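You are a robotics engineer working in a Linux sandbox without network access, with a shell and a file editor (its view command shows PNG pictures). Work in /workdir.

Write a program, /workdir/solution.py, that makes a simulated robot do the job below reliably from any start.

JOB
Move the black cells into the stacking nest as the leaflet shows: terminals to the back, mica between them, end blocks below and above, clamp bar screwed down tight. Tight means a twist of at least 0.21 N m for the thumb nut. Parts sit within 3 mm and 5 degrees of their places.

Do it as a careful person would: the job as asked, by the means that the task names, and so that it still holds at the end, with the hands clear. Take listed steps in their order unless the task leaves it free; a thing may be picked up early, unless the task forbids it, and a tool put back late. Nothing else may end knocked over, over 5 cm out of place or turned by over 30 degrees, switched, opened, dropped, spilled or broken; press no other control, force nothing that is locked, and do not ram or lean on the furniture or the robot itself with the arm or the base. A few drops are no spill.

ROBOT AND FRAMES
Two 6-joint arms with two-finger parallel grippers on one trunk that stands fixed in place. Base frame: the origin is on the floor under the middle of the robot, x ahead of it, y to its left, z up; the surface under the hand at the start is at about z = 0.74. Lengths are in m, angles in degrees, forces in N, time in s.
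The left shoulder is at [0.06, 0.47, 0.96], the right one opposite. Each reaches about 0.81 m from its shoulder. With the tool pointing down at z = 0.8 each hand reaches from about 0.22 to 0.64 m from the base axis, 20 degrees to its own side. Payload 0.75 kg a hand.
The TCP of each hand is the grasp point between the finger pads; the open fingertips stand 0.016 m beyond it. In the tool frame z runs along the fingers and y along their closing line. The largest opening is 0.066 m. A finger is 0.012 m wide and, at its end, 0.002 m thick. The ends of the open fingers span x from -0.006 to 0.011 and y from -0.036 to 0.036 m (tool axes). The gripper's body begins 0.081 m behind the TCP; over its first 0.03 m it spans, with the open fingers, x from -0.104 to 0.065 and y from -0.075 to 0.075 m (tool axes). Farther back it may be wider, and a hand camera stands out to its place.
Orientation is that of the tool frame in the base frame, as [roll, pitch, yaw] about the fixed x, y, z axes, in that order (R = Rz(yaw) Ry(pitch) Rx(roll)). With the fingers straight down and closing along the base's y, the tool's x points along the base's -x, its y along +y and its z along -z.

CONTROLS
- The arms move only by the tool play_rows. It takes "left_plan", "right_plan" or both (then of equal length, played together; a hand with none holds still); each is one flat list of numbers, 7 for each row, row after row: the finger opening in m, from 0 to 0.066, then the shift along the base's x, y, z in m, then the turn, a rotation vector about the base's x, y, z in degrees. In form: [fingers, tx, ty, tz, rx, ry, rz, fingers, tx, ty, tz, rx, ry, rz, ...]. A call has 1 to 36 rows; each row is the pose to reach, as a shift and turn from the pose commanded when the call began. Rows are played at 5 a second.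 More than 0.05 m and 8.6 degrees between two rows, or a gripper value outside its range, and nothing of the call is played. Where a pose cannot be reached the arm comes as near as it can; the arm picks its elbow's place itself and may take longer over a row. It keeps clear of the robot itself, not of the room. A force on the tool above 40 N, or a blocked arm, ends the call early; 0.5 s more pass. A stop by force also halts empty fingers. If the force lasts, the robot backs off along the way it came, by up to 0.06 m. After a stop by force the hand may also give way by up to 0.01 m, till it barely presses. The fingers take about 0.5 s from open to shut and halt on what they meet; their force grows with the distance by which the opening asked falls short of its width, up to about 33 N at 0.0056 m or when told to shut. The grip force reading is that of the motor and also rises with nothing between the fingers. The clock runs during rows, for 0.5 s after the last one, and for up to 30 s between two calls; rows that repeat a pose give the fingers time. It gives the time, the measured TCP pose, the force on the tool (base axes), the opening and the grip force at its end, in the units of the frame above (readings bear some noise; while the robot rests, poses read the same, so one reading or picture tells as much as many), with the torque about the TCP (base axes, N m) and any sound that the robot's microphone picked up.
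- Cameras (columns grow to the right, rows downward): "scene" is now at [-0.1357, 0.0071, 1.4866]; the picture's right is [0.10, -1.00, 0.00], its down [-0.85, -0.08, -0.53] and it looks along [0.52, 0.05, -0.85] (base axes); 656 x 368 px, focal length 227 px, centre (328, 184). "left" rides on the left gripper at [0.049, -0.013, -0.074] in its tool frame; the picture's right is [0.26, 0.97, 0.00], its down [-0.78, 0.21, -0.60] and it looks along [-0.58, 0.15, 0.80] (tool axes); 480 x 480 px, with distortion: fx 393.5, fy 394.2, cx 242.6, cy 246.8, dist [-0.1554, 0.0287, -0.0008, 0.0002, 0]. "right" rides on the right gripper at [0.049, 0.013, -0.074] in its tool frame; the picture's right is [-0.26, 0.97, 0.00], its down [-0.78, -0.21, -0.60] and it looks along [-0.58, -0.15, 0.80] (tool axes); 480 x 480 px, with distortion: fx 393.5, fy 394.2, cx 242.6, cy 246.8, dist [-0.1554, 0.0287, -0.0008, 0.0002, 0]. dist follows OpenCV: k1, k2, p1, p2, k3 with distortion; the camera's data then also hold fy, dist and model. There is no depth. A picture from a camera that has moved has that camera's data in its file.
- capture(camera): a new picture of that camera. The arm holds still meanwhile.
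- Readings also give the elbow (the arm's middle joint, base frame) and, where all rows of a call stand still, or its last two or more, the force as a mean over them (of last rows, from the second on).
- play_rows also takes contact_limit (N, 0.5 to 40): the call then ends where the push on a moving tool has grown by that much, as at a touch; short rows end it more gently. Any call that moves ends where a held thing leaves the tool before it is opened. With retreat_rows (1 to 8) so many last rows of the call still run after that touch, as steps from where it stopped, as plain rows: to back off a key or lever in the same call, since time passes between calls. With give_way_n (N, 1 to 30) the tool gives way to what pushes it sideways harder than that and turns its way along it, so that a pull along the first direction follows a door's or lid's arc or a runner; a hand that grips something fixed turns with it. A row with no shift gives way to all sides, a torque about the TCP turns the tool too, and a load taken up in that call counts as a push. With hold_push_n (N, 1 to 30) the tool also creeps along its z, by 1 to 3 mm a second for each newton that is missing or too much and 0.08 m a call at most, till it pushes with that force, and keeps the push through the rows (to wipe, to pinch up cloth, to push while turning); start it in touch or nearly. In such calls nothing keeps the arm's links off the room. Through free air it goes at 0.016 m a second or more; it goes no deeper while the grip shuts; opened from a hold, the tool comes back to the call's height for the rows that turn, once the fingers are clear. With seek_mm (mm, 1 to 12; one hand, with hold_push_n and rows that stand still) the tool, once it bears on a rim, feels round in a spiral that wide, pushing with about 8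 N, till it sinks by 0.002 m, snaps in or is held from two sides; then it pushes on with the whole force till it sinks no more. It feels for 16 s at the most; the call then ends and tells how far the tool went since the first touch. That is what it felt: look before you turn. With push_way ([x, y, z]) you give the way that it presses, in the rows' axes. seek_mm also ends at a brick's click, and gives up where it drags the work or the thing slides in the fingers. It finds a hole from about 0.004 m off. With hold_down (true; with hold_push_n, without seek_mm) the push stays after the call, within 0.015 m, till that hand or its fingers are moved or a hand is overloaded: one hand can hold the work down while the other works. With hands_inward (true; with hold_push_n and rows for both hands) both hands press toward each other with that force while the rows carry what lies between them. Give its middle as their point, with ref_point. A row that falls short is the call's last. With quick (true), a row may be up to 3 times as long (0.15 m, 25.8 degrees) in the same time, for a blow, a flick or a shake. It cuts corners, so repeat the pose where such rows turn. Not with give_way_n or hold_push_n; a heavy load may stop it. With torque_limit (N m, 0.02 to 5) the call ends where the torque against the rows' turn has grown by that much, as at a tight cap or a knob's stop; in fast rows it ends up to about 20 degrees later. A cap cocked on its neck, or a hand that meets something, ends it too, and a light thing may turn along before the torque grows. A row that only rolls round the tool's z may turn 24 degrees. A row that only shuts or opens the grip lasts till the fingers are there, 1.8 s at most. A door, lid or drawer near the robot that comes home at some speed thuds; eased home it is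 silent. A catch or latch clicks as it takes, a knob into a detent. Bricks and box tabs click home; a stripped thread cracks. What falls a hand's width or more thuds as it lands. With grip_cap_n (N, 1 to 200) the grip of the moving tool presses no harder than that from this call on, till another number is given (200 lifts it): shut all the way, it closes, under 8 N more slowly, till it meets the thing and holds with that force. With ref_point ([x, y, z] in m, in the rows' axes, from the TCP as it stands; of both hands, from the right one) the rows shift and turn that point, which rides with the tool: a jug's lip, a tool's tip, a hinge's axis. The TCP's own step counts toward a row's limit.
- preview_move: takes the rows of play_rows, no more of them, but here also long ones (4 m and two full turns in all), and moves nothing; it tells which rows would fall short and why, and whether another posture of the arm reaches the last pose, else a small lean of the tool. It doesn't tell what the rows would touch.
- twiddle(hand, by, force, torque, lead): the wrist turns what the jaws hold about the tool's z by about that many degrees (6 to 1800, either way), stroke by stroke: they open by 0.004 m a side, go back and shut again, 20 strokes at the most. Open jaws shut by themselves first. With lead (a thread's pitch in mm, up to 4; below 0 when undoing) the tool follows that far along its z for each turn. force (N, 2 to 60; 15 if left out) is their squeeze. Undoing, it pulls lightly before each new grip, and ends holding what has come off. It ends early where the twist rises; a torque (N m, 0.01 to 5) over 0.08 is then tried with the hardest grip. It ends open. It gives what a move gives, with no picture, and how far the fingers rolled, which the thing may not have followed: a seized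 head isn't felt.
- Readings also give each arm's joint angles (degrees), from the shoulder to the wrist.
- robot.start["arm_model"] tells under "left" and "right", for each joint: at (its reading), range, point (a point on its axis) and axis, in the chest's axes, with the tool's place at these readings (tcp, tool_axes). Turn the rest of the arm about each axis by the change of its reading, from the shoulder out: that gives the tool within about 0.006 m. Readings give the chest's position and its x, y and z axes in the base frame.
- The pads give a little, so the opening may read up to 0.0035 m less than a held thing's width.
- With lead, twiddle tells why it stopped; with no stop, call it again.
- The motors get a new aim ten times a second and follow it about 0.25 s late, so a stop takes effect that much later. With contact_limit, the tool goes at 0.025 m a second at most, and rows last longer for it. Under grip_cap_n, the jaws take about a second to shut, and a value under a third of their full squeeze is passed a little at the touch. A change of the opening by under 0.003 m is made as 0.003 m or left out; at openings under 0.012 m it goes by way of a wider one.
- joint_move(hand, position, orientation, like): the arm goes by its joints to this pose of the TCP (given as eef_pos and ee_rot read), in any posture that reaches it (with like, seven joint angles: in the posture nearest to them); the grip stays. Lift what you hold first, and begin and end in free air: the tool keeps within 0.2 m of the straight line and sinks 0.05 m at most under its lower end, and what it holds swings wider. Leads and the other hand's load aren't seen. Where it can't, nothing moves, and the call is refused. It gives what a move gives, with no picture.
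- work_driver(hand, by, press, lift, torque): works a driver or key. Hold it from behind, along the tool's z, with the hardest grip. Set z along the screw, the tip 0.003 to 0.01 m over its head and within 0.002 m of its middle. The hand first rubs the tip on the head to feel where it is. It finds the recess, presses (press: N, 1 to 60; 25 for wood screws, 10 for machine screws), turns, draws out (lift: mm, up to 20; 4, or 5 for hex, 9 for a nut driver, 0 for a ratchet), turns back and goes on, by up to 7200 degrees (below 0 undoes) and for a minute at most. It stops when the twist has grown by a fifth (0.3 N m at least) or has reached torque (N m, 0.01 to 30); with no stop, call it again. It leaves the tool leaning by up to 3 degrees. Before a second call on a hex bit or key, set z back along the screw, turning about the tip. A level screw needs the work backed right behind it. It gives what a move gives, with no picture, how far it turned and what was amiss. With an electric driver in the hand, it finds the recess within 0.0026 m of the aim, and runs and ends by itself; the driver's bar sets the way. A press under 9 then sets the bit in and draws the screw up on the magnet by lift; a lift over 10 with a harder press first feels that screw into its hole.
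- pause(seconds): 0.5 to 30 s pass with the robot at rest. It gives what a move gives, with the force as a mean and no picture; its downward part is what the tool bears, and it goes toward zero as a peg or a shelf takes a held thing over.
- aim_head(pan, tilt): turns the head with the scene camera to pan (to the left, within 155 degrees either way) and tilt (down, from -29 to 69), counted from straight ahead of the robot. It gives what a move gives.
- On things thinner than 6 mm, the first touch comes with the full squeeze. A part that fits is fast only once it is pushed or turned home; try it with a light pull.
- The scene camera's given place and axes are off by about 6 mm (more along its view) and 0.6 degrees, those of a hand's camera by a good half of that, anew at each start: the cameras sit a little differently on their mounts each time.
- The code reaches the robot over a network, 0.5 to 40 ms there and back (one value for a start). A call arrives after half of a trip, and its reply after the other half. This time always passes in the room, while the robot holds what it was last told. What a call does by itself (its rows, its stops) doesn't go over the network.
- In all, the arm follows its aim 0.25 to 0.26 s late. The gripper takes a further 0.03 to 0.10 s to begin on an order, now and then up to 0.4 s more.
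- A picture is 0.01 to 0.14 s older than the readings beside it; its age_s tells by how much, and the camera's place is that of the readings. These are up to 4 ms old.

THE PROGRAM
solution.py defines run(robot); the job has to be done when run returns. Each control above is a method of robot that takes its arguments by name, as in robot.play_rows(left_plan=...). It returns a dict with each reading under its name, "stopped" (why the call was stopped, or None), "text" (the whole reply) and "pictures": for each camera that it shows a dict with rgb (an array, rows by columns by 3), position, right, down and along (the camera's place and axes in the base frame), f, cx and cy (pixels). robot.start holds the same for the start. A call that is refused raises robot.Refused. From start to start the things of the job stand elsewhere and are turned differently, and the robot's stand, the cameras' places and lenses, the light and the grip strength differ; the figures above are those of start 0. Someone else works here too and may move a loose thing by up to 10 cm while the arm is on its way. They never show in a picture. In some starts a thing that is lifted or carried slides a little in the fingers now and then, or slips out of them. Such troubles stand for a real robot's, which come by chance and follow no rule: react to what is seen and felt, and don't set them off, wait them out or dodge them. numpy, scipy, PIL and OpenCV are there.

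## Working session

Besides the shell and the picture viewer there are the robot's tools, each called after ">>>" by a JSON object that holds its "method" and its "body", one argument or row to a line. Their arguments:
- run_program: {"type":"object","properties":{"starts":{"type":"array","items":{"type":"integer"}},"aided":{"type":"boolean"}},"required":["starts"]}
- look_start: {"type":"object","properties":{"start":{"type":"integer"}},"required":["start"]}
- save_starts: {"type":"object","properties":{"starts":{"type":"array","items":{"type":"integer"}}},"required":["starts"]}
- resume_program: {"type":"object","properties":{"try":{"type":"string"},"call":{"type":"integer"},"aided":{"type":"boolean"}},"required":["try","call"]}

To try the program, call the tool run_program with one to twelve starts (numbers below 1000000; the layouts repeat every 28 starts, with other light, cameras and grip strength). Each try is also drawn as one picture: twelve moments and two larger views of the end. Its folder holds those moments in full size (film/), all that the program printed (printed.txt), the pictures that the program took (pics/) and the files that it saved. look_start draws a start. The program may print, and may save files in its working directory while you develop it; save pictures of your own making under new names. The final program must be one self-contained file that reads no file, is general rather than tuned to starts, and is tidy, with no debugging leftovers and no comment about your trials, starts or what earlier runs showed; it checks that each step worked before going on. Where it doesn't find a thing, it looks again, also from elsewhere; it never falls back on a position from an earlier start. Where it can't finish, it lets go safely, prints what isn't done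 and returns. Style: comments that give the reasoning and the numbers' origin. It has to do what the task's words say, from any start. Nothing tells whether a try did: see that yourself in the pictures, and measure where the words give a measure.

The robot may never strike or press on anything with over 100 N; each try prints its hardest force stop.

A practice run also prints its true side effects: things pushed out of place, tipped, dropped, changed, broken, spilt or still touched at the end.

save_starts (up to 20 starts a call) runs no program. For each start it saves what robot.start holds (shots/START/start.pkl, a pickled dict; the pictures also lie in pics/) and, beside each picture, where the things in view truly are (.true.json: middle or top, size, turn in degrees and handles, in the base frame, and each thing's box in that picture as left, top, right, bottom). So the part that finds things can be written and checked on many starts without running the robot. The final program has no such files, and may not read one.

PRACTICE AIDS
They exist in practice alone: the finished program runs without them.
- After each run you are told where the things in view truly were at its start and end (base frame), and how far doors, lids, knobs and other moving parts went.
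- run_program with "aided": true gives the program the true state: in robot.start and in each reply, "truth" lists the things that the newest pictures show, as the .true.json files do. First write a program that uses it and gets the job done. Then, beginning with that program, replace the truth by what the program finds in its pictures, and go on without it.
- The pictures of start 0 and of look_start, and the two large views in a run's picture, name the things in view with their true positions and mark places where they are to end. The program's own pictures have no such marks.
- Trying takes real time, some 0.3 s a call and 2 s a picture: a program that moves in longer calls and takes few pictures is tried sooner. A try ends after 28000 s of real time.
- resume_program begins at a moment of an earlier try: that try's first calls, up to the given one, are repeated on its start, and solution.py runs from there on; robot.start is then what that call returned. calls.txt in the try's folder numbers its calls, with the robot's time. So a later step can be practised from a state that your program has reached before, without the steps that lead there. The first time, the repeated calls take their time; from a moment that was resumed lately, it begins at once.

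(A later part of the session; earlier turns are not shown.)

>>> {"method": "run_program", "body": {
  "starts": [224,225,226,227,228,229,230,231,232,233,234,235]
}}

```text
start 224: the program ran to its end; ended at 1650 s after 761 calls; force stops 0; side effects: none; picture: runs/051_start224/film.png
truly, at the start (base frame, m): end block middle [0.334, -0.156, 0.756], turned -92.0 degrees; black cell middle [0.385, 0.257, 0.763], turned -90.0 degrees; mica strip middle [0.333, -0.331, 0.751], turned -85.0 degrees; black cell middle [0.471, 0.257, 0.763], turned 90.0 degrees; mica strip middle [0.425, -0.16, 0.751], turned -91.0 degrees; black cell middle [0.565, 0.257, 0.763], turned -90.0 degrees; mica strip middle [0.425, -0.335, 0.751], turned -90.0 degrees; black cell middle [0.385, 0.43, 0.763], turned -90.0 degrees; mica strip middle [0.5, -0.162, 0.751], turned -91.0 degrees; black cell middle [0.475, 0.43, 0.763], turned -90.0 degrees; mica strip middle [0.509, -0.343, 0.751], turned -88.0 degrees; black cell middle [0.561, 0.43, 0.763], turned 90.0 degrees; end block middle [0.604, -0.168, 0.756], turned -92.0 degrees; clamp bar middle [0.373, 0.05, 0.746], turned -90.0 degrees; thumb nut middle [0.305, 0.25, 0.749], turned -75.0 degrees; thumb nut middle [0.318, 0.052, 0.749], turned -41.0 degrees
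truly, at the end (base frame, m): end block middle [0.48, 0.05, 0.768], turned 90.0 degrees; black cell middle [0.481, 0.05, 0.781], turned -90.0 degrees; mica strip middle [0.48, 0.05, 0.84], turned -90.0 degrees; black cell middle [0.481, 0.051, 0.865], turned -90.0 degrees; mica strip middle [0.479, 0.049, 0.823], turned -90.0 degrees; black cell middle [0.482, 0.051, 0.814], turned -90.0 degrees; mica strip middle [0.481, 0.051, 0.857], turned -90.0 degrees; black cell middle [0.483, 0.05, 0.798], turned -90.0 degrees; mica strip middle [0.48, 0.05, 0.789], turned -90.0 degrees; black cell middle [0.483, 0.051, 0.831], turned -90.0 degrees; black cell middle [0.483, 0.05, 0.848], turned -90.0 degrees; end block middle [0.479, 0.049, 0.878], turned -90.0 degrees; clamp bar middle [0.48, 0.049, 0.891], turned -90.0 degrees; thumb nut middle [0.48, -0.047, 0.906], turned -27.0 degrees; thumb nut middle [0.48, 0.147, 0.906], turned -83.0 degrees; blue cell middle [0.395, -0.66, 0.797], turned 90.0 degrees
Trouble: stopped while lifting the mica: stopped in row 6 (right hand): the held thing left the tool; the commanded pose is now the measured one
Trouble: a nut isn't where it was
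Done: the stack is built and clamped.

start 225: the program ran to its end; ended at 2024 s after 875 calls; force stops 7, the hardest at 40 N; side effects: none; picture: runs/051_start225/film.png
truly, at the start (base frame, m): end block middle [0.377, -0.215, 0.756], turned -94.0 degrees; black cell middle [0.435, 0.207, 0.763], turned -90.0 degrees; mica strip middle [0.382, -0.388, 0.751], turned -87.0 degrees; black cell middle [0.521, 0.207, 0.763], turned 90.0 degrees; mica strip middle [0.478, -0.215, 0.751], turned -92.0 degrees; black cell middle [0.615, 0.207, 0.763], turned -90.0 degrees; mica strip middle [0.465, -0.385, 0.751], turned -98.0 degrees; black cell middle [0.435, 0.38, 0.763], turned -90.0 degrees; mica strip middle [0.559, -0.217, 0.751], turned -88.0 degrees; black cell middle [0.525, 0.38, 0.763], turned -90.0 degrees; mica strip middle [0.593, -0.387, 0.751], turned -98.0 degrees; black cell middle [0.611, 0.38, 0.763], turned 90.0 degrees; end block middle [0.637, -0.216, 0.756], turned -90.0 degrees; clamp bar middle [0.423, 0.0, 0.746], turned -90.0 degrees; thumb nut middle [0.367, -0.039, 0.749], turned 15.0 degrees; thumb nut middle [0.355, 0.158, 0.749], turned 130.0 degrees
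truly, at the end (base frame, m): end block middle [0.53, 0.0, 0.768], turned 90.0 degrees; black cell middle [0.531, -0.001, 0.798], turned -90.0 degrees; mica strip middle [0.53, 0.0, 0.789], turned 90.0 degrees; black cell middle [0.531, 0.0, 0.848], turned -90.0 degrees; mica strip middle [0.53, 0.0, 0.823], turned -90.0 degrees; black cell middle [0.532, 0.0, 0.831], turned -90.0 degrees; mica strip middle [0.531, 0.0, 0.806], turned -90.0 degrees; black cell middle [0.532, 0.0, 0.781], turned -90.0 degrees; mica strip middle [0.53, -0.001, 0.857], turned -90.0 degrees; black cell middle [0.532, 0.0, 0.814], turned -91.0 degrees; black cell middle [0.532, -0.001, 0.865], turned -90.0 degrees; end block middle [0.531, 0.0, 0.878], turned 90.0 degrees; clamp bar middle [0.529, -0.001, 0.891], turned -90.0 degrees; thumb nut middle [0.53, -0.097, 0.906], turned -76.0 degrees; thumb nut middle [0.53, 0.097, 0.906], turned -120.0 degrees; blue cell middle [0.445, -0.71, 0.797], turned 90.0 degrees
Trouble: stopped while backing out: stopped in row 6 (right hand): the force on the tool passed its limit at 40 N (the readings are from after the stop); the commanded pose is now the measured one
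Trouble: no free way for the right arm
Trouble: no free way for the right arm
Trouble: no free way for the right arm
Trouble: no free way for the right arm
Trouble: no free way for the right arm
Done: the stack is built and clamped.

start 226: the program ran to its end; ended at 1564 s after 712 calls; force stops 0; side effects: none; picture: runs/051_start226/film.png
truly, at the start (base frame, m): end block middle [0.34, -0.16, 0.756], turned -90.0 degrees; black cell middle [0.385, 0.257, 0.763], turned -90.0 degrees; mica strip middle [0.314, -0.33, 0.751], turned -90.0 degrees; black cell middle [0.471, 0.257, 0.763], turned 90.0 degrees; mica strip middle [0.42, -0.166, 0.751], turned -88.0 degrees; black cell middle [0.565, 0.257, 0.763], turned -90.0 degrees; mica strip middle [0.433, -0.366, 0.75], turned -89.0 degrees; black cell middle [0.385, 0.43, 0.763], turned -90.0 degrees; mica strip middle [0.51, -0.16, 0.751], turned -90.0 degrees; black cell middle [0.475, 0.43, 0.763], turned -90.0 degrees; mica strip middle [0.548, -0.334, 0.751], turned -96.0 degrees; black cell middle [0.561, 0.43, 0.763], turned 90.0 degrees; end block middle [0.596, -0.16, 0.756], turned -78.0 degrees; clamp bar middle [0.373, 0.05, 0.746], turned -90.0 degrees; thumb nut middle [0.304, 0.24, 0.749], turned 51.0 degrees; thumb nut middle [0.326, 0.084, 0.749], turned -87.0 degrees
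truly, at the end (base frame, m): end block middle [0.479, 0.05, 0.768], turned -90.0 degrees; black cell middle [0.482, 0.05, 0.781], turned -90.0 degrees; mica strip middle [0.48, 0.05, 0.857], turned -90.0 degrees; black cell middle [0.482, 0.049, 0.865], turned -90.0 degrees; black cell middle [0.481, 0.05, 0.814], turned -90.0 degrees; black cell middle [0.482, 0.049, 0.798], turned -90.0 degrees; mica strip middle [0.48, 0.049, 0.823], turned -90.0 degrees; black cell middle [0.482, 0.049, 0.831], turned -90.0 degrees; mica strip middle [0.48, 0.049, 0.84], turned 90.0 degrees; black cell middle [0.482, 0.049, 0.848], turned -90.0 degrees; end block middle [0.479, 0.049, 0.878], turned -90.0 degrees; clamp bar middle [0.479, 0.049, 0.891], turned -90.0 degrees; thumb nut middle [0.48, 0.147, 0.906], turned -47.0 degrees; thumb nut middle [0.48, -0.047, 0.906], turned -112.0 degrees; blue cell middle [0.395, -0.66, 0.797], turned 90.0 degrees; blue cell middle [0.395, -0.745, 0.797], turned -90.0 degrees
Done: the stack is built and clamped.

start 227: the program ran to its end; ended at 1815 s after 846 calls; force stops 0; side effects: none; picture: runs/051_start227/film.png
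truly, at the start (base frame, m): end block middle [0.318, -0.156, 0.756], turned -89.0 degrees; black cell middle [0.385, 0.257, 0.763], turned -90.0 degrees; mica strip middle [0.322, -0.334, 0.751], turned -99.0 degrees; black cell middle [0.471, 0.257, 0.763], turned 90.0 degrees; mica strip middle [0.416, -0.162, 0.751], turned -95.0 degrees; black cell middle [0.565, 0.257, 0.763], turned -90.0 degrees; mica strip middle [0.415, -0.334, 0.751], turned -93.0 degrees; black cell middle [0.385, 0.43, 0.763], turned -90.0 degrees; mica strip middle [0.549, -0.163, 0.751], turned -88.0 degrees; black cell middle [0.475, 0.43, 0.763], turned -90.0 degrees; mica strip middle [0.512, -0.339, 0.751], turned -92.0 degrees; black cell middle [0.561, 0.43, 0.763], turned 90.0 degrees; end block middle [0.67, -0.147, 0.746], turned -89.0 degrees; clamp bar middle [0.373, 0.05, 0.746], turned -90.0 degrees; thumb nut middle [0.581, 0.103, 0.749], turned -37.0 degrees; thumb nut middle [0.296, 0.029, 0.749], turned -49.0 degrees
truly, at the end (base frame, m): end block middle [0.48, 0.051, 0.768], turned 90.0 degrees; black cell middle [0.482, 0.05, 0.798], turned -89.0 degrees; black cell middle [0.482, 0.051, 0.865], turned -90.0 degrees; mica strip middle [0.48, 0.049, 0.789], turned 90.0 degrees; black cell middle [0.483, 0.05, 0.831], turned -90.0 degrees; black cell middle [0.482, 0.05, 0.781], turned -90.0 degrees; mica strip middle [0.48, 0.049, 0.823], turned -90.0 degrees; black cell middle [0.481, 0.051, 0.814], turned -90.0 degrees; black cell middle [0.481, 0.049, 0.848], turned -90.0 degrees; end block middle [0.481, 0.05, 0.878], turned -90.0 degrees; clamp bar middle [0.481, 0.051, 0.891], turned -90.0 degrees; thumb nut middle [0.48, 0.147, 0.906], turned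 -155.0 degrees; thumb nut middle [0.48, -0.047, 0.906], turned -94.0 degrees; blue cell middle [0.395, -0.66, 0.797], turned 90.0 degrees; blue cell middle [0.395, -0.745, 0.797], turned -90.0 degrees; blue cell middle [0.535, -0.66, 0.797], turned -90.0 degrees
Trouble: stopped while lifting the mica: stopped in row 6 (right hand): the held thing left the tool; the commanded pose is now the measured one
Done: the stack is built and clamped.

start 228: the program ran to its end; ended at 1584 s after 699 calls; force stops 0; side effects: none; picture: runs/051_start228/film.png
truly, at the start (base frame, m): end block middle [0.329, -0.169, 0.756], turned -88.0 degrees; black cell middle [0.385, 0.257, 0.763], turned -90.0 degrees; mica strip middle [0.34, -0.335, 0.751], turned -89.0 degrees; black cell middle [0.471, 0.257, 0.763], turned 90.0 degrees; mica strip middle [0.41, -0.163, 0.751], turned -90.0 degrees; black cell middle [0.565, 0.257, 0.763], turned -90.0 degrees; mica strip middle [0.415, -0.332, 0.751], turned -88.0 degrees; black cell middle [0.385, 0.43, 0.763], turned -90.0 degrees; mica strip middle [0.519, -0.167, 0.751], turned -88.0 degrees; black cell middle [0.475, 0.43, 0.763], turned -90.0 degrees; mica strip middle [0.523, -0.335, 0.751], turned -95.0 degrees; black cell middle [0.561, 0.43, 0.763], turned 90.0 degrees; end block middle [0.615, -0.165, 0.756], turned -110.0 degrees; clamp bar middle [0.373, 0.05, 0.746], turned -90.0 degrees; thumb nut middle [0.296, 0.368, 0.749], turned -179.0 degrees; thumb nut middle [0.308, -0.018, 0.749], turned -18.0 degrees
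truly, at the end (base frame, m): end block middle [0.48, 0.051, 0.768], turned 90.0 degrees; black cell middle [0.482, 0.051, 0.781], turned -90.0 degrees; mica strip middle [0.479, 0.05, 0.806], turned -90.0 degrees; black cell middle [0.482, 0.05, 0.865], turned -90.0 degrees; mica strip middle [0.481, 0.05, 0.789], turned 90.0 degrees; black cell middle [0.482, 0.049, 0.831], turned -90.0 degrees; mica strip middle [0.481, 0.049, 0.823], turned -90.0 degrees; black cell middle [0.482, 0.049, 0.814], turned -90.0 degrees; mica strip middle [0.48, 0.05, 0.857], turned -90.0 degrees; black cell middle [0.483, 0.05, 0.798], turned -90.0 degrees; mica strip middle [0.48, 0.05, 0.84], turned 90.0 degrees; black cell middle [0.481, 0.049, 0.848], turned -90.0 degrees; end block middle [0.481, 0.05, 0.878], turned -90.0 degrees; clamp bar middle [0.479, 0.05, 0.891], turned -90.0 degrees; thumb nut middle [0.48, -0.047, 0.906], turned -103.0 degrees; thumb nut middle [0.48, 0.147, 0.906], turned -66.0 degrees
Done: the stack is built and clamped.

start 229: the program ran to its end; ended at 1604 s after 730 calls; force stops 0; side effects: none; picture: runs/051_start229/film.png
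truly, at the start (base frame, m): end block middle [0.312, -0.164, 0.756], turned -92.0 degrees; black cell middle [0.385, 0.257, 0.763], turned -90.0 degrees; mica strip middle [0.345, -0.337, 0.751], turned -90.0 degrees; black cell middle [0.471, 0.257, 0.763], turned 90.0 degrees; mica strip middle [0.416, -0.167, 0.751], turned -91.0 degrees; black cell middle [0.565, 0.257, 0.763], turned -90.0 degrees; mica strip middle [0.422, -0.341, 0.751], turned -91.0 degrees; black cell middle [0.385, 0.43, 0.763], turned -90.0 degrees; mica strip middle [0.504, -0.168, 0.751], turned -91.0 degrees; black cell middle [0.475, 0.43, 0.763], turned -90.0 degrees; mica strip middle [0.51, -0.335, 0.751], turned -89.0 degrees; black cell middle [0.561, 0.43, 0.763], turned 90.0 degrees; end block middle [0.605, -0.135, 0.756], turned -113.0 degrees; clamp bar middle [0.368, 0.045, 0.746], turned -89.0 degrees; thumb nut middle [0.305, 0.143, 0.749], turned 92.0 degrees; thumb nut middle [0.312, 0.09, 0.749], turned -56.0 degrees
truly, at the end (base frame, m): end block middle [0.48, 0.05, 0.768], turned 90.0 degrees; black cell middle [0.482, 0.05, 0.781], turned -90.0 degrees; mica strip middle [0.481, 0.05, 0.84], turned -90.0 degrees; black cell middle [0.481, 0.05, 0.865], turned -90.0 degrees; mica strip middle [0.479, 0.049, 0.789], turned 90.0 degrees; black cell middle [0.481, 0.05, 0.831], turned -90.0 degrees; black cell middle [0.481, 0.051, 0.814], turned -90.0 degrees; mica strip middle [0.481, 0.049, 0.857], turned -90.0 degrees; black cell middle [0.483, 0.05, 0.798], turned -90.0 degrees; mica strip middle [0.479, 0.05, 0.806], turned -90.0 degrees; black cell middle [0.482, 0.05, 0.848], turned -90.0 degrees; end block middle [0.48, 0.05, 0.878], turned -90.0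 degrees; clamp bar middle [0.479, 0.05, 0.891], turned -90.0 degrees; thumb nut middle [0.48, -0.047, 0.906], turned 73.0 degrees; thumb nut middle [0.48, 0.147, 0.906], turned -89.0 degrees; blue cell middle [0.395, -0.66, 0.797], turned 90.0 degrees
Done: the stack is built and clamped.

start 230: the program ran to its end; ended at 1618 s after 782 calls; force stops 0; side effects: none; picture: runs/051_start230/film.png
truly, at the start (base frame, m): end block middle [0.329, -0.114, 0.756], turned -85.0 degrees; black cell middle [0.385, 0.307, 0.763], turned -90.0 degrees; mica strip middle [0.324, -0.315, 0.75], turned -90.0 degrees; black cell middle [0.471, 0.307, 0.763], turned 90.0 degrees; mica strip middle [0.413, -0.112, 0.751], turned -89.0 degrees; black cell middle [0.565, 0.307, 0.763], turned -90.0 degrees; mica strip middle [0.412, -0.286, 0.751], turned -88.0 degrees; black cell middle [0.382, 0.479, 0.763], turned -88.0 degrees; mica strip middle [0.51, -0.11, 0.751], turned -90.0 degrees; black cell middle [0.475, 0.48, 0.763], turned -90.0 degrees; mica strip middle [0.521, -0.282, 0.751], turned -95.0 degrees; black cell middle [0.561, 0.48, 0.763], turned 90.0 degrees; end block middle [0.595, -0.11, 0.756], turned -90.0 degrees; clamp bar middle [0.373, 0.1, 0.746], turned -90.0 degrees; thumb nut middle [0.592, 0.04, 0.749], turned 81.0 degrees; thumb nut middle [0.319, 0.171, 0.749], turned 164.0 degrees
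truly, at the end (base frame, m): end block middle [0.479, 0.101, 0.768], turned -90.0 degrees; black cell middle [0.482, 0.101, 0.781], turned -90.0 degrees; mica strip middle [0.481, 0.101, 0.806], turned -90.0 degrees; black cell middle [0.481, 0.101, 0.865], turned -90.0 degrees; mica strip middle [0.48, 0.1, 0.789], turned -90.0 degrees; black cell middle [0.482, 0.1, 0.831], turned -90.0 degrees; mica strip middle [0.48, 0.101, 0.823], turned -90.0 degrees; black cell middle [0.481, 0.101, 0.814], turned -90.0 degrees; mica strip middle [0.481, 0.099, 0.857], turned -90.0 degrees; black cell middle [0.482, 0.101, 0.798], turned -90.0 degrees; mica strip middle [0.48, 0.101, 0.84], turned 90.0 degrees; black cell middle [0.481, 0.101, 0.848], turned -90.0 degrees; end block middle [0.479, 0.1, 0.878], turned -90.0 degrees; clamp bar middle [0.479, 0.101, 0.891], turned -90.0 degrees; thumb nut middle [0.48, 0.003, 0.906], turned 56.0 degrees; thumb nut middle [0.48, 0.197, 0.906], turned 138.0 degrees
Trouble: the left arm was stopped on its way: stopped in row 5 (left hand): the held thing left the tool; the commanded pose is now the measured one
Done: the stack is built and clamped.

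start 231: the program ran to its end; ended at 1549 s after 725 calls; force stops 0; side effects: none; picture: runs/051_start231/film.png
truly, at the start (base frame, m): end block middle [0.292, -0.117, 0.756], turned -93.0 degrees; black cell middle [0.335, 0.307, 0.763], turned -90.0 degrees; mica strip middle [0.276, -0.287, 0.751], turned -99.0 degrees; black cell middle [0.421, 0.307, 0.763], turned 90.0 degrees; mica strip middle [0.382, -0.108, 0.751], turned -85.0 degrees; black cell middle [0.513, 0.308, 0.763], turned -89.0 degrees; mica strip middle [0.373, -0.289, 0.751], turned -95.0 degrees; black cell middle [0.335, 0.48, 0.763], turned -90.0 degrees; mica strip middle [0.483, -0.108, 0.751], turned -88.0 degrees; black cell middle [0.425, 0.48, 0.763], turned -90.0 degrees; mica strip middle [0.47, -0.278, 0.751], turned -86.0 degrees; black cell middle [0.511, 0.48, 0.763], turned 90.0 degrees; end block middle [0.58, -0.082, 0.755], turned -89.0 degrees; clamp bar middle [0.323, 0.1, 0.746], turned -90.0 degrees; thumb nut middle [0.274, 0.119, 0.749], turned 105.0 degrees; thumb nut middle [0.275, 0.015, 0.749], turned -96.0 degrees
truly, at the end (base frame, m): end block middle [0.43, 0.1, 0.768], turned -90.0 degrees; black cell middle [0.432, 0.1, 0.798], turned -90.0 degrees; mica strip middle [0.431, 0.099, 0.823], turned 90.0 degrees; black cell middle [0.432, 0.101, 0.848], turned -90.0 degrees; mica strip middle [0.429, 0.101, 0.789], turned -90.0 degrees; black cell middle [0.431, 0.101, 0.831], turned -90.0 degrees; mica strip middle [0.43, 0.1, 0.806], turned -90.0 degrees; black cell middle [0.432, 0.099, 0.781], turned -90.0 degrees; mica strip middle [0.431, 0.099, 0.84], turned -90.0 degrees; black cell middle [0.432, 0.099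, 0.814], turned -90.0 degrees; mica strip middle [0.431, 0.101, 0.857], turned -90.0 degrees; black cell middle [0.431, 0.101, 0.865], turned -90.0 degrees; end block middle [0.43, 0.1, 0.878], turned -90.0 degrees; clamp bar middle [0.429, 0.101, 0.891], turned -90.0 degrees; thumb nut middle [0.43, 0.003, 0.906], turned -108.0 degrees; thumb nut middle [0.43, 0.197, 0.906], turned -133.0 degrees
Done: the stack is built and clamped.

start 232: the program ran to its end; ended at 1628 s after 731 calls; force stops 0; side effects: none; picture: runs/051_start232/film.png
truly, at the start (base frame, m): end block middle [0.346, -0.159, 0.756], turned -87.0 degrees; black cell middle [0.385, 0.257, 0.763], turned -90.0 degrees; mica strip middle [0.338, -0.337, 0.751], turned -90.0 degrees; black cell middle [0.471, 0.257, 0.763], turned 90.0 degrees; mica strip middle [0.421, -0.166, 0.751], turned -89.0 degrees; black cell middle [0.565, 0.257, 0.763], turned -90.0 degrees; mica strip middle [0.424, -0.33, 0.751], turned -91.0 degrees; black cell middle [0.385, 0.43, 0.763], turned -90.0 degrees; mica strip middle [0.519, -0.163, 0.751], turned -85.0 degrees; black cell middle [0.475, 0.43, 0.763], turned -90.0 degrees; mica strip middle [0.501, -0.329, 0.751], turned -93.0 degrees; black cell middle [0.561, 0.43, 0.763], turned 90.0 degrees; end block middle [0.651, -0.161, 0.751], turned -92.0 degrees; clamp bar middle [0.373, 0.05, 0.746], turned -90.0 degrees; thumb nut middle [0.305, 0.136, 0.749], turned -105.0 degrees; thumb nut middle [0.317, 0.026, 0.749], turned -77.0 degrees
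truly, at the end (base frame, m): end block middle [0.48, 0.05, 0.768], turned 90.0 degrees; black cell middle [0.483, 0.051, 0.798], turned -90.0 degrees; mica strip middle [0.479, 0.049, 0.857], turned -90.0 degrees; black cell middle [0.481, 0.051, 0.865], turned -90.0 degrees; mica strip middle [0.479, 0.05, 0.789], turned 90.0 degrees; black cell middle [0.482, 0.05, 0.831], turned -90.0 degrees; mica strip middle [0.48, 0.05, 0.823], turned 90.0 degrees; black cell middle [0.482, 0.051, 0.781], turned -90.0 degrees; mica strip middle [0.479, 0.05, 0.806], turned -90.0 degrees; black cell middle [0.481, 0.05, 0.814], turned -90.0 degrees; mica strip middle [0.48, 0.05, 0.84], turned 90.0 degrees; black cell middle [0.481, 0.051, 0.848], turned -90.0 degrees; end block middle [0.48, 0.05, 0.878], turned -90.0 degrees; clamp bar middle [0.48, 0.051, 0.891], turned -90.0 degrees; thumb nut middle [0.48, -0.047, 0.906], turned -134.0 degrees; thumb nut middle [0.48, 0.147, 0.906], turned -100.0 degrees
Trouble: a nut isn't where it was
Done: the stack is built and clamped.

start 233: the program ran to its end; ended at 1644 s after 778 calls; force stops 0; side effects: none; picture: runs/051_start233/film.png
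truly, at the start (base frame, m): end block middle [0.324, -0.058, 0.756], turned -101.0 degrees; black cell middle [0.385, 0.357, 0.763], turned -90.0 degrees; mica strip middle [0.331, -0.235, 0.751], turned -88.0 degrees; black cell middle [0.471, 0.357, 0.763], turned 90.0 degrees; mica strip middle [0.425, -0.06, 0.751], turned -91.0 degrees; black cell middle [0.565, 0.357, 0.763], turned -90.0 degrees; mica strip middle [0.425, -0.235, 0.751], turned -89.0 degrees; black cell middle [0.385, 0.53, 0.763], turned -90.0 degrees; mica strip middle [0.51, -0.06, 0.751], turned -90.0 degrees; black cell middle [0.475, 0.53, 0.763], turned -90.0 degrees; mica strip middle [0.51, -0.231, 0.751], turned -85.0 degrees; black cell middle [0.561, 0.53, 0.763], turned 90.0 degrees; end block middle [0.591, -0.061, 0.756], turned -100.0 degrees; clamp bar middle [0.373, 0.15, 0.746], turned -90.0 degrees; thumb nut middle [0.305, 0.176, 0.749], turned -166.0 degrees; thumb nut middle [0.306, 0.415, 0.749], turned -138.0 degrees
truly, at the end (base frame, m): end block middle [0.48, 0.15, 0.768], turned -90.0 degrees; black cell middle [0.481, 0.151, 0.798], turned -90.0 degrees; mica strip middle [0.48, 0.151, 0.789], turned 90.0 degrees; black cell middle [0.482, 0.151, 0.831], turned -90.0 degrees; mica strip middle [0.479, 0.151, 0.806], turned -90.0 degrees; black cell middle [0.481, 0.151, 0.848], turned -90.0 degrees; mica strip middle [0.479, 0.151, 0.823], turned -90.0 degrees; black cell middle [0.483, 0.151, 0.781], turned -90.0 degrees; mica strip middle [0.479, 0.15, 0.84], turned -90.0 degrees; black cell middle [0.482, 0.151, 0.814], turned -90.0 degrees; mica strip middle [0.48, 0.151, 0.857], turned -90.0 degrees; black cell middle [0.481, 0.151, 0.865],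 turned -90.0 degrees; end block middle [0.48, 0.151, 0.878], turned 90.0 degrees; clamp bar middle [0.479, 0.151, 0.891], turned -90.0 degrees; thumb nut middle [0.48, 0.053, 0.906], turned -5.0 degrees; thumb nut middle [0.48, 0.247, 0.906], turned 111.0 degrees
Trouble: stopped while lifting the mica: stopped in row 6 (right hand): the held thing left the tool; the commanded pose is now the measured one
Done: the stack is built and clamped.

start 234: the program ran to its end; ended at 1660 s after 826 calls; force stops 0; side effects: none; picture: runs/051_start234/film.png
truly, at the start (base frame, m): end block middle [0.352, -0.354, 0.756], turned -89.0 degrees; black cell middle [0.385, 0.057, 0.763], turned -90.0 degrees; mica strip middle [0.346, -0.534, 0.751], turned -82.0 degrees; black cell middle [0.471, 0.057, 0.763], turned 90.0 degrees; mica strip middle [0.428, -0.355, 0.751], turned -87.0 degrees; black cell middle [0.565, 0.057, 0.763], turned -90.0 degrees; mica strip middle [0.431, -0.529, 0.751], turned -90.0 degrees; black cell middle [0.385, 0.23, 0.763], turned -90.0 degrees; mica strip middle [0.51, -0.36, 0.751], turned -90.0 degrees; black cell middle [0.475, 0.23, 0.763], turned -90.0 degrees; mica strip middle [0.51, -0.535, 0.751], turned -89.0 degrees; black cell middle [0.561, 0.23, 0.763], turned 90.0 degrees; end block middle [0.609, -0.358, 0.756], turned -93.0 degrees; clamp bar middle [0.359, -0.152, 0.746], turned -96.0 degrees; thumb nut middle [0.306, -0.004, 0.749], turned 154.0 degrees; thumb nut middle [0.608, -0.23, 0.749], turned 2.0 degrees
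truly, at the end (base frame, m): end block middle [0.48, -0.151, 0.878], turned -90.0 degrees; black cell middle [0.482, -0.149, 0.781], turned -90.0 degrees; mica strip middle [0.48, -0.149, 0.806], turned -90.0 degrees; black cell middle [0.482, -0.15, 0.831], turned -90.0 degrees; black cell middle [0.482, -0.15, 0.848], turned -90.0 degrees; mica strip middle [0.479, -0.15, 0.823], turned -90.0 degrees; black cell middle [0.483, -0.15, 0.814], turned -90.0 degrees; mica strip middle [0.481, -0.149, 0.789], turned -90.0 degrees; black cell middle [0.481, -0.149, 0.798], turned -90.0 degrees; mica strip middle [0.48, -0.151, 0.84], turned -90.0 degrees; black cell middle [0.482, -0.149, 0.865], turned -90.0 degrees; end block middle [0.48, -0.149, 0.768], turned 90.0 degrees; clamp bar middle [0.479, -0.151, 0.891], turned 90.0 degrees; thumb nut middle [0.48, -0.053, 0.906], turned 40.0 degrees; thumb nut middle [0.48, -0.247, 0.906], turned 105.0 degrees; blue tube plug middle [0.538, 0.635, 0.747], turned -90.0 degrees
Done: the stack is built and clamped.

start 235: the program ran to its end; ended at 1688 s after 773 calls; force stops 0; side effects: none; picture: runs/051_start235/film.png
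truly, at the start (base frame, m): end block middle [0.293, -0.112, 0.756], turned -99.0 degrees; black cell middle [0.335, 0.307, 0.763], turned -90.0 degrees; mica strip middle [0.302, -0.283, 0.751], turned -90.0 degrees; black cell middle [0.421, 0.307, 0.763], turned 90.0 degrees; mica strip middle [0.375, -0.118, 0.751], turned -92.0 degrees; black cell middle [0.511, 0.308, 0.763], turned -91.0 degrees; mica strip middle [0.383, -0.284, 0.751], turned -87.0 degrees; black cell middle [0.335, 0.48, 0.763], turned -90.0 degrees; mica strip middle [0.46, -0.11, 0.751], turned -90.0 degrees; black cell middle [0.425, 0.48, 0.763], turned -90.0 degrees; mica strip middle [0.46, -0.285, 0.751], turned -89.0 degrees; black cell middle [0.511, 0.48, 0.763], turned 90.0 degrees; end block middle [0.538, -0.115, 0.756], turned -87.0 degrees; clamp bar middle [0.278, 0.106, 0.746], turned -77.0 degrees; thumb nut middle [0.539, 0.036, 0.749], turned 159.0 degrees; thumb nut middle [0.262, 0.273, 0.749], turned -74.0 degrees
truly, at the end (base frame, m): end block middle [0.43, 0.099, 0.768], turned 90.0 degrees; black cell middle [0.431, 0.1, 0.781], turned -90.0 degrees; mica strip middle [0.43, 0.099, 0.806], turned -90.0 degrees; black cell middle [0.432, 0.1, 0.848], turned -90.0 degrees; mica strip middle [0.431, 0.099, 0.789], turned 90.0 degrees; black cell middle [0.432, 0.1, 0.831], turned -90.0 degrees; mica strip middle [0.431, 0.099, 0.84], turned -90.0 degrees; black cell middle [0.433, 0.099, 0.798], turned -90.0 degrees; mica strip middle [0.431, 0.099, 0.823], turned -90.0 degrees; black cell middle [0.431, 0.101, 0.814], turned -90.0 degrees; mica strip middle [0.431, 0.1, 0.857], turned -90.0 degrees; black cell middle [0.432, 0.099, 0.865], turned -90.0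 degrees; end block middle [0.429, 0.099, 0.878], turned -90.0 degrees; clamp bar middle [0.431, 0.1, 0.891], turned -90.0 degrees; thumb nut middle [0.43, 0.003, 0.906], turned -17.0 degrees; thumb nut middle [0.43, 0.197, 0.906], turned -10.0 degrees
Trouble: a nut isn't where it was
Done: the stack is built and clamped.
```

```bash
cd /workdir && ls runs/051_start225 && grep -n -i "stopped\|limit" runs/051_start225/calls.txt | cut -c1-260 | head -30; head -c 600 runs/051_start225/calls.txt; cat src/i_screw.py
```

```text
calls.txt
film
film.png
pics
printed.txt
solution.py
1 0.8 s joint_move
2 1.5 s joint_move
3 5.7 s play_rows
4 9.8 s play_rows
5 10.9 s aim_head
6 10.9 s capture
7 26.2 s play_rows
8 26.2 s capture
9 30.7 s play_rows
10 34.6 s play_rows
11 34.6 s capture
12 38.3 s play_rows
13 38.3 s capture
14 42.4 s play_rows
15 42.4 s capture
16 46.6 s play_rows
17 51.6 s play_rows
18 51.6 s capture
19 56.1 s play_rows
20 56.1 s capture
21 68.3 s play_rows
22 68.3 s capture
23 74.2 s play_rows
24 74.3 s capture
25 76.2 s play_rows
26 77.7 s play_rows
27 79.5 s play_rows
28 79.5 s capture
29 86.0 s play_rows
30 86.0 s capture
31 93.9 s play_rows
32 99.0 s play

# ---------------------------------------------------------------------------
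# Screwing a nut down: stroke by stroke, the hand turning about the stud.
# ---------------------------------------------------------------------------
NUT_SET, NUT_HOME = 174.5 * MM, 166 * MM                # height of a nut's middle on the stud's end, and on the bar
PITCH = 1.25 * MM                       # M8
TIGHT, WRIST_FRICTION = 0.21, 0.07      # N m; the second is what a turn in free air reads
STROKE_STEP = 6                         # degrees between the poses of a stroke
NUT_JAWS = 44 * MM


def stroke_for(bench, nut):
    """The arm and its grips along the longest clockwise stroke, of half a turn at most, that it can make with ease."""
    best = (-np.inf, None, None)
    for arm, lean in itertools.product(bench.arms, range(-45, 46, 3)):
        grips = make_grips("nut", [0], [lean], [0], skews=range(540, 0, -STROKE_STEP))[0]
        tools = pose(nut.T[:3, 3]) @ grips
        cost = np.maximum(*(strain(bench, arm, raised(tools, h), bench.obstacles(nut), NUT_JAWS) for h in (0, 15 * MM)))
        for count in range(7, 32, 4):
            worst = np.lib.stride_tricks.sliding_window_view(cost, count).max(1)
            merit, first = np.log(count) - worst.min() - 0.01 * abs(lean), worst.argmin()
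            if merit > best[0]:
                best = (merit, arm, grips[first:first + count])
    if best[1] is None:
        raise Trouble("a nut on its stud is out of reach")
    return best[1:]


def screw_down(bench, nut):
    """Turn a nut that sits on its stud down on the bar, and tighten it."""
    _, y, z = apply(inv(bench.T), nut.T[:3, 3])
    nut.T = bench.T @ shift(0, np.sign(y) * STUD_Y, z)
    arm, grips = stroke_for(bench, nut)

    def tools(some, height=0.0):
        return raised(pose(nut.T[:3, 3]) @ grips[some], height)

    def look():
        """Measure how far down the nut is; in all other ways the stud holds it."""
        before, nut.sd = nut.T, spread([0.3, 0.3, 2], 0.2)
        bench.look(arm, nut)
        say('nut', rel(bench, nut.T), nut.share)  # DEV
        nut.T = raised(before, nut.T[2, 3] - before[2, 3])

    def expect(there):
        if not there:
            nut.placed = False
            raise Trouble("a nut isn't on its stud")

    bench.use(arm)
    for height in (25 * MM, 15 * MM):
        come_over(bench, arm, tools(0, height), NUT_JAWS)
        look()
    expect(nut.share > 0.3)
    firm, twists = 0, []                # how many strokes of the final tightening are left, and what they have read
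    for n in range(int(1.5 * (NUT_SET - NUT_HOME) / PITCH * 360 / STROKE_STEP / (len(grips) - 1)) + 12):
        check(arm.settle(tools(0), spread([1.2, 1.2, 2.2], 2), pace=0.5), "reaching for a nut")
        arm.fingers(0.0, 3)
        expect(abs(arm.opening - nut.size[0]) < 5 * MM)
        # The hand bears down by a millimetre, so that the thread takes.
        gripped, path = apply(arm.tool, TIP), arm.angles(tools(slice(1, None), min(arm.tool[2, 3] - tools(0)[2, 3], 2 * MM) - MM))
        if not firm:
            stopped = arm.follow(path, free=False, torque_limit=TIGHT + 0.04)
        elif firm > 1:
            # The pads slip round the nut at 0.3 to 0.5 N m, so this can't strip the thread. Brisk strokes get the most out of them.
            stopped = arm.follow(path[:10], pace=2, free=False, quick=True)
        else:                           # by single steps over one of the nut's twelve corners, to read the twist that it holds
            for q in path[:7]:
                check(arm.follow(q[None], pace=0.3, free=False), "tightening a nut")
                twists.append(arm.reply[arm.name + "_torque"][2])
            stopped, nut.tight = None, sorted(twists)[-2] > TIGHT + WRIST_FRICTION
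            say('twists', twists)  # DEV
        # On a nut that has come home one pad may slip and the other roll the hand off sideways.
        held_up = stopped or np.linalg.norm(apply(arm.tool, TIP) - gripped) > 7 * MM
        reached = np.linalg.norm(arm.angles(tools(slice(None))) - arm.q, axis=1).argmin()
        say('stroke', n, firm, force(arm)[:80], (apply(arm.tool, TIP) - gripped) * 1000, reached, len(path))  # DEV
        arm.fingers(NUT_JAWS, 2)
        if nut.tight:
            break
        nut.T = raised(nut.T, -PITCH * STROKE_STEP * reached / 360 * (not firm))
        if held_up:
            check(bench.rise(arm, 15 * MM), "leaving a nut")
        check(arm.follow(arm.angles(tools(slice(reached, None, -1), 15 * MM if held_up else MM))), "turning back")
        if held_up or n % 4 == 0:
            look()
        if firm:
            firm -= 1
        elif held_up and nut.T[2, 3] < BENCH_Z + NUT_HOME + 2.5 * MM:   # higher up it is cocked, or the hand is off its axis
            firm = 5
    check(bench.rise(arm, 20 * MM), "leaving a nut")
    if not nut.tight:
        raise Trouble("a nut doesn't get tight")
```

View /workdir/runs/051_start225/film.png

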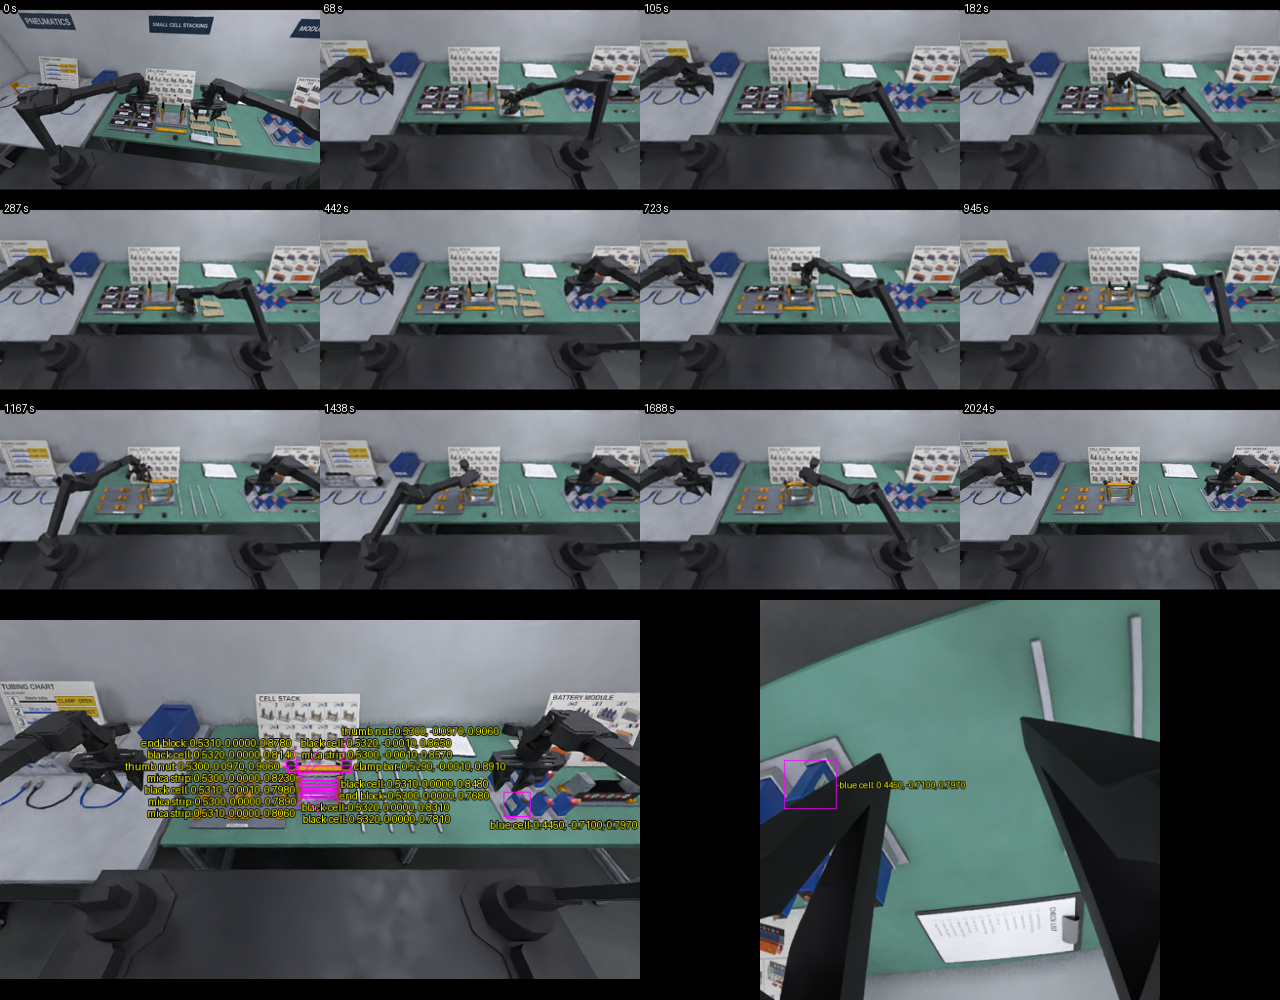

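```bash
cd /workdir && awk '{printf "%s:%s%s ", $1,$2,substr($4,1,1)} NR%16==0{print ""}' runs/051_start225/calls.txt | head -34; ls runs/051_start225/pics | grep png | sort -n | tr '\n' ' ' | cut -c1-3000; cat runs/051_start225/pics/$(ls runs/051_start225/pics | grep json | sort -n | sed -n 30p)
```

```text
1:0.8j 2:1.5j 3:5.7p 4:9.8p 5:10.9a 6:10.9c 7:26.2p 8:26.2c 9:30.7p 10:34.6p 11:34.6c 12:38.3p 13:38.3c 14:42.4p 15:42.4c 16:46.6p 
17:51.6p 18:51.6c 19:56.1p 20:56.1c 21:68.3p 22:68.3c 23:74.2p 24:74.3c 25:76.2p 26:77.7p 27:79.5p 28:79.5c 29:86.0p 30:86.0c 31:93.9p 32:99.0p 
33:99.1c 34:101.0p 35:102.3p 36:103.4p 37:103.4c 38:105.0p 39:116.4p 40:120.9p 41:120.9c 42:126.4p 43:127.3p 44:128.3p 45:128.3c 46:129.5p 47:130.5p 48:131.4p 
49:131.4c 50:133.3p 51:134.8p 52:136.5p 53:136.5c 54:142.6p 55:142.6c 56:144.5p 57:145.5p 58:146.4p 59:146.4c 60:148.2p 61:149.2p 62:150.1p 63:150.1c 64:152.6p 
65:153.5p 66:154.4p 67:154.4c 68:157.5p 69:158.7p 70:158.7c 71:162.5p 72:164.4p 73:165.5p 74:167.0p 75:168.6p 76:170.2p 77:171.0j 78:172.6p 79:173.4j 80:175.1p 
81:175.1c 82:179.4p 83:180.2j 84:181.9p 85:181.9c 86:187.0p 87:187.8j 88:189.5p 89:189.5c 90:195.1p 91:195.9j 92:197.6p 93:197.6c 94:202.0p 95:202.7j 96:204.5p 
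97:204.5c 98:208.8p 99:209.6j 100:211.3p 101:211.3c 102:221.2p 103:221.2c 104:222.7p 105:222.7c 106:224.4p 107:225.8p 108:226.9p 109:226.9c 110:228.6p 111:233.3p 112:233.3c 
113:235.7p 114:235.7c 115:238.7p 116:238.7c 117:241.2p 118:241.2c 119:245.4p 120:250.3p 121:250.3c 122:254.3p 123:254.3c 124:257.3p 125:257.3c 126:272.1p 127:272.1c 128:278.2p 
129:279.2p 130:279.2c 131:280.9p 132:282.4p 133:284.1p 134:284.1c 135:285.3p 136:286.2p 137:287.1p 138:287.1c 139:289.1p 140:290.2p 141:291.3p 142:291.3c 143:292.8p 144:304.7p 
145:309.6p 146:309.6c 147:315.0p 148:315.9p 149:315.9c 150:317.8p 151:319.4p 152:321.1p 153:321.1c 154:327.2p 155:327.3c 156:328.9p 157:329.8p 158:330.9p 159:331.0c 160:332.6p 
161:332.6c 162:335.5p 163:336.6p 164:336.6c 165:339.1p 166:341.2p 167:342.6p 168:343.7p 169:343.7c 170:347.2p 171:374.4p 172:378.2p 173:378.2c 174:383.9p 175:384.8p 176:384.8c 
177:386.6p 178:388.1p 179:389.9p 180:389.9c 181:396.8p 182:396.8c 183:398.1p 184:399.1p 185:400.0p 186:400.0c 187:401.3p 188:402.2p 189:403.2p 190:403.2c 191:405.8p 192:407.1p 
193:407.1c 194:409.3p 195:410.2p 196:411.3p 197:412.4p 198:412.4c 199:415.3p 200:442.4p 201:447.1p 202:447.1c 203:452.0p 204:452.9p 205:453.9p 206:453.9c 207:455.5p 208:457.0p 
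209:458.8p 210:458.8c 211:463.4p 212:467.6p 213:467.6c 214:469.9p 215:470.9p 216:471.8p 217:471.8c 218:474.6p 219:474.6c 220:477.0p 221:478.1p 222:479.2p 223:479.2c 224:482.4p 
225:510.6p 226:514.7p 227:514.7c 228:521.9p 229:521.9c 230:523.8p 231:525.3p 232:527.1p 233:527.1c 234:533.3p 235:533.3c 236:534.8p 237:535.8p 238:536.7p 239:536.7c 240:539.2p 
241:539.2c 242:541.9p 243:543.6p 244:544.8p 245:544.8c 246:547.8p 247:575.8p 248:579.6p 249:579.6c 250:585.9p 251:586.8p 252:587.8p 253:587.8c 254:589.0p 255:590.0p 256:590.0c 
257:592.1p 258:593.6p 259:595.4p 260:595.4c 261:602.4p 262:602.4c 263:604.6p 264:605.6p 265:606.5p 266:606.5c 267:608.1p 268:608.1c 269:612.2p 270:612.2c 271:615.0p 272:616.3p 
273:617.5p 274:617.5c 275:621.1p 276:647.8p 277:651.5p 278:651.5c 279:658.3p 280:659.3p 281:659.3c 282:661.3p 283:662.8p 284:664.5p 285:664.5c 286:674.2p 287:674.2c 288:675.6p 
289:676.5p 290:677.4p 291:677.4c 292:678.8p 293:679.7p 294:679.8c 295:682.2p 296:682.2c 297:684.5p 298:686.6p 299:687.8p 300:687.8c 301:690.6p 302:703.7p 303:708.0p 304:708.0c 
305:710.1p 306:711.0p 307:712.0p 308:712.0c 309:713.9p 310:715.6p 311:717.3p 312:717.3c 313:722.8p 314:722.8c 315:724.5p 316:725.5p 317:726.4p 318:726.4c 319:729.3p 320:729.3c 
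321:731.7p 322:733.1p 323:734.2p 324:734.2c 325:737.2p 326:756.4p 327:761.6p 328:761.6c 329:765.4p 330:766.3p 331:767.2p 332:767.2c 333:769.1p 334:770.6p 335:772.3p 336:772.3c 
337:778.0p 338:778.0c 339:779.7p 340:780.6p 341:780.6c 342:783.0p 343:783.0c 344:785.4p 345:786.9p 346:788.0p 347:788.0c 348:790.8p 349:802.8p 350:807.2p 351:807.2c 352:809.2p 
353:810.1p 354:810.1c 355:811.8p 356:812.8p 357:814.3p 358:816.0p 359:816.0c 360:822.7p 361:822.7c 362:824.1p 363:825.0p 364:825.0c 365:827.6p 366:827.6c 367:829.7p 368:830.6p 
369:831.7p 370:832.8p 371:832.9c 372:835.6p 373:852.0p 374:856.7p 375:856.7c 376:861.2p 377:861.2c 378:863.1p 379:864.6p 380:866.3p 381:866.4c 382:872.0p 383:876.9p 384:876.9c 
385:879.0p 386:880.4p 387:881.5p 388:881.5c 389:883.1p 390:894.0p 391:894.1c 392:896.8p 393:897.7p 394:898.6p 395:898.6c 396:899.9p 397:900.8p 398:900.8c 399:902.6p 400:904.1p 
401:905.9p 402:905.9c 403:911.8p 404:911.8c 405:913.5p 406:913.6c 407:916.1p 408:916.1c 409:918.3p 410:919.6p 411:920.8p 412:920.8c 413:923.7p 414:935.4p 415:940.1p 416:940.1c 
417:942.2p 418:943.1p 419:944.0p 420:944.0c 421:945.3p 422:946.2p 423:946.2c 424:948.1p 425:949.0p 426:950.5p 427:952.3p 428:952.3c 429:957.8p 430:957.8c 431:959.2p 432:960.1p 
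433:961.1p 434:961.1c 435:962.7p 436:963.6p 437:963.6c 438:966.2p 439:966.2c 440:969.7p 441:970.8p 442:970.8c 443:973.6p 444:986.5p 445:990.9p 446:990.9c 447:994.9p 448:995.8p 
449:995.8c 450:997.3p 451:998.8p 452:1000.5p 453:1000.6c 454:1008.3p 455:1008.3c 456:1010.4p 457:1011.7p 458:1012.9p 459:1012.9c 460:1014.5p 461:1026.2p 462:1026.2c 463:1028.8p 464:1029.7p 
465:1030.6p 466:1030.6c 467:1032.4p 468:1033.3p 469:1034.9p 470:1036.6p 471:1036.6c 472:1043.2p 473:1043.2c 474:1046.7p 475:1047.7p 476:1047.7c 477:1050.5p 478:1050.5c 479:1052.6p 480:1053.8p 
481:1053.8c 482:1056.3p 483:1068.2p 484:1073.4p 485:1073.4c 486:1076.3p 487:1077.3p 488:1077.3c 489:1078.9p 490:1080.5p 491:1082.2p 492:1082.2c 493:1086.4p 494:1086.4c 495:1087.8p 496:1088.7p 
497:1088.7c 498:1090.3p 499:1091.6p 500:1092.7p 501:1092.7c 502:1094.2p 503:1105.3p 504:1105.3c 505:1106.7p 506:1107.7p 507:1108.6p 508:1108.6c 509:1110.3p 510:1111.8p 511:1113.6p 512:1113.6c 
513:1119.2p 514:1124.1p 515:1124.1c 516:1125.8p 517:1126.7p 518:1126.7c 519:1128.7p 520:1128.7c 521:1130.7p 522:1131.8p 523:1131.8c 524:1134.1p 525:1141.0p 526:1147.2p 527:1147.2c 528:1148.7p 
529:1148.7c 530:1150.4p 531:1151.9p 532:1153.7p 533:1153.7c 534:1158.0p 535:1158.0c 536:1159.6p 537:1160.6p 538:1161.5p 539:1161.5c 540:1163.0p 541:1163.9p 542:1164.8p 543:1164.8c 544:1166.7p 
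000_left.png 000_right.png 000_scene.png 008_scene.png 011_right.png 015_left.png 017_left.png 020_left.png 024_right.png 026_right.png 029_right.png 032_right.png 037_right.png 040_right.png 045_right.png 049_right.png 055_right.png 060_right.png 064_right.png 069_right.png 072_right.png 076_right.png 080_right.png 085_right.png 088_right.png 101_right.png 106_right.png 110_right.png 115_right.png 119_right.png 124_right.png 127_right.png 129_right.png 133_right.png 137_scene.png 139_left.png 141_left.png 143_left.png 147_right.png 149_right.png 151_right.png 154_right.png 157_right.png 161_right.png 166_right.png 170_right.png 175_right.png 178_right.png 183_right.png 185_right.png 189_right.png 191_right.png 194_right.png 200_right.png 205_left.png 208_left.png 212_left.png 215_left.png 219_left.png 223_left.png 226_left.png 231_left.png 236_right.png 240_right.png 244_right.png 248_right.png 252_right.png 254_right.png 258_right.png 263_left.png 265_left.png 269_left.png 271_left.png 275_left.png 278_left.png 282_left.png 287_right.png 291_right.png 294_right.png 298_right.png 300_right.png 305_right.png 307_right.png 309_right.png 313_right.png 318_left.png 321_left.png 325_left.png 327_left.png 331_left.png 334_left.png 337_left.png 341_left.png 345_right.png 349_right.png 353_right.png 356_right.png 360_right.png 362_right.png 366_right.png 371_left.png 375_left.png 379_left.png 381_left.png 384_left.png 386_left.png 390_left.png 395_right.png 398_right.png 403_right.png 405_right.png 408_right.png 410_right.png 415_right.png 420_left.png 422_left.png 426_left.png 429_left.png 433_left.png 436_left.png 441_left.png 444_left.png 448_left.png 450_left.png 452_left.png 454_left.png 458_left.png 462_right.png 466_right.png 470_right.png 475_right.png 477_right.png 481_right.png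 484_right.png 486_right.png 489_right.png 493_left.png 497_left.png 501_left.png 503_left.png 507_left.png 510_left.png 514_left.png 519_left.png 521_left.png 524_left.png 527_left.png 530_left.png 534_right.png 537_right.png 541_right.png 543_right.png 546_right.png 550_right.png 553_right.png 558_right.png 562_right.png 565_right.png 568_right.png 570_right.png 573_right.png 577_left.png 579_left.png 583_left.png 585_left.png 589_left.png 593_left.png 598_left.png 601_left.png 603_left.png 607_left.png 610_left.png 612_left.png 616_left.png 618_left.png 620_left.png 624_left.png 628_left.png 633_left.png 635_left.png 637_left.png 640_left.png 644_left.png 646_left.png 652_left.png 671_left.png 689_left.png 707_left.png 727_left.png 741_left.png 748_left.png 755_left.png 772_right.png 775_right.png 779_right.png 782_right.png 786_right.png 790_right.png 792_right.png 795_right.png 799_right.png 804_right.png 806_right.png 809_right.png 812_right.png 814_right.png 821_right.png 841_right.png 860_right.png 878_right.png 897_right.png 910_right.png 917_right.png 925_right.png 
{"position": [0.5083, -0.0468, 0.9202], "right": [-0.9576, 0.2821, 0.0574], "down": [0.1438, 0.2962, 0.9443], "along": [0.2494, 0.9125, -0.3243], "f": 393.5, "cx": 242.6, "cy": 246.8, "fy": 394.2, "dist": [-0.1554, 0.0287, -0.0008, 0.0002, 0], "model": "radial", "age_s": 0.038}
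```

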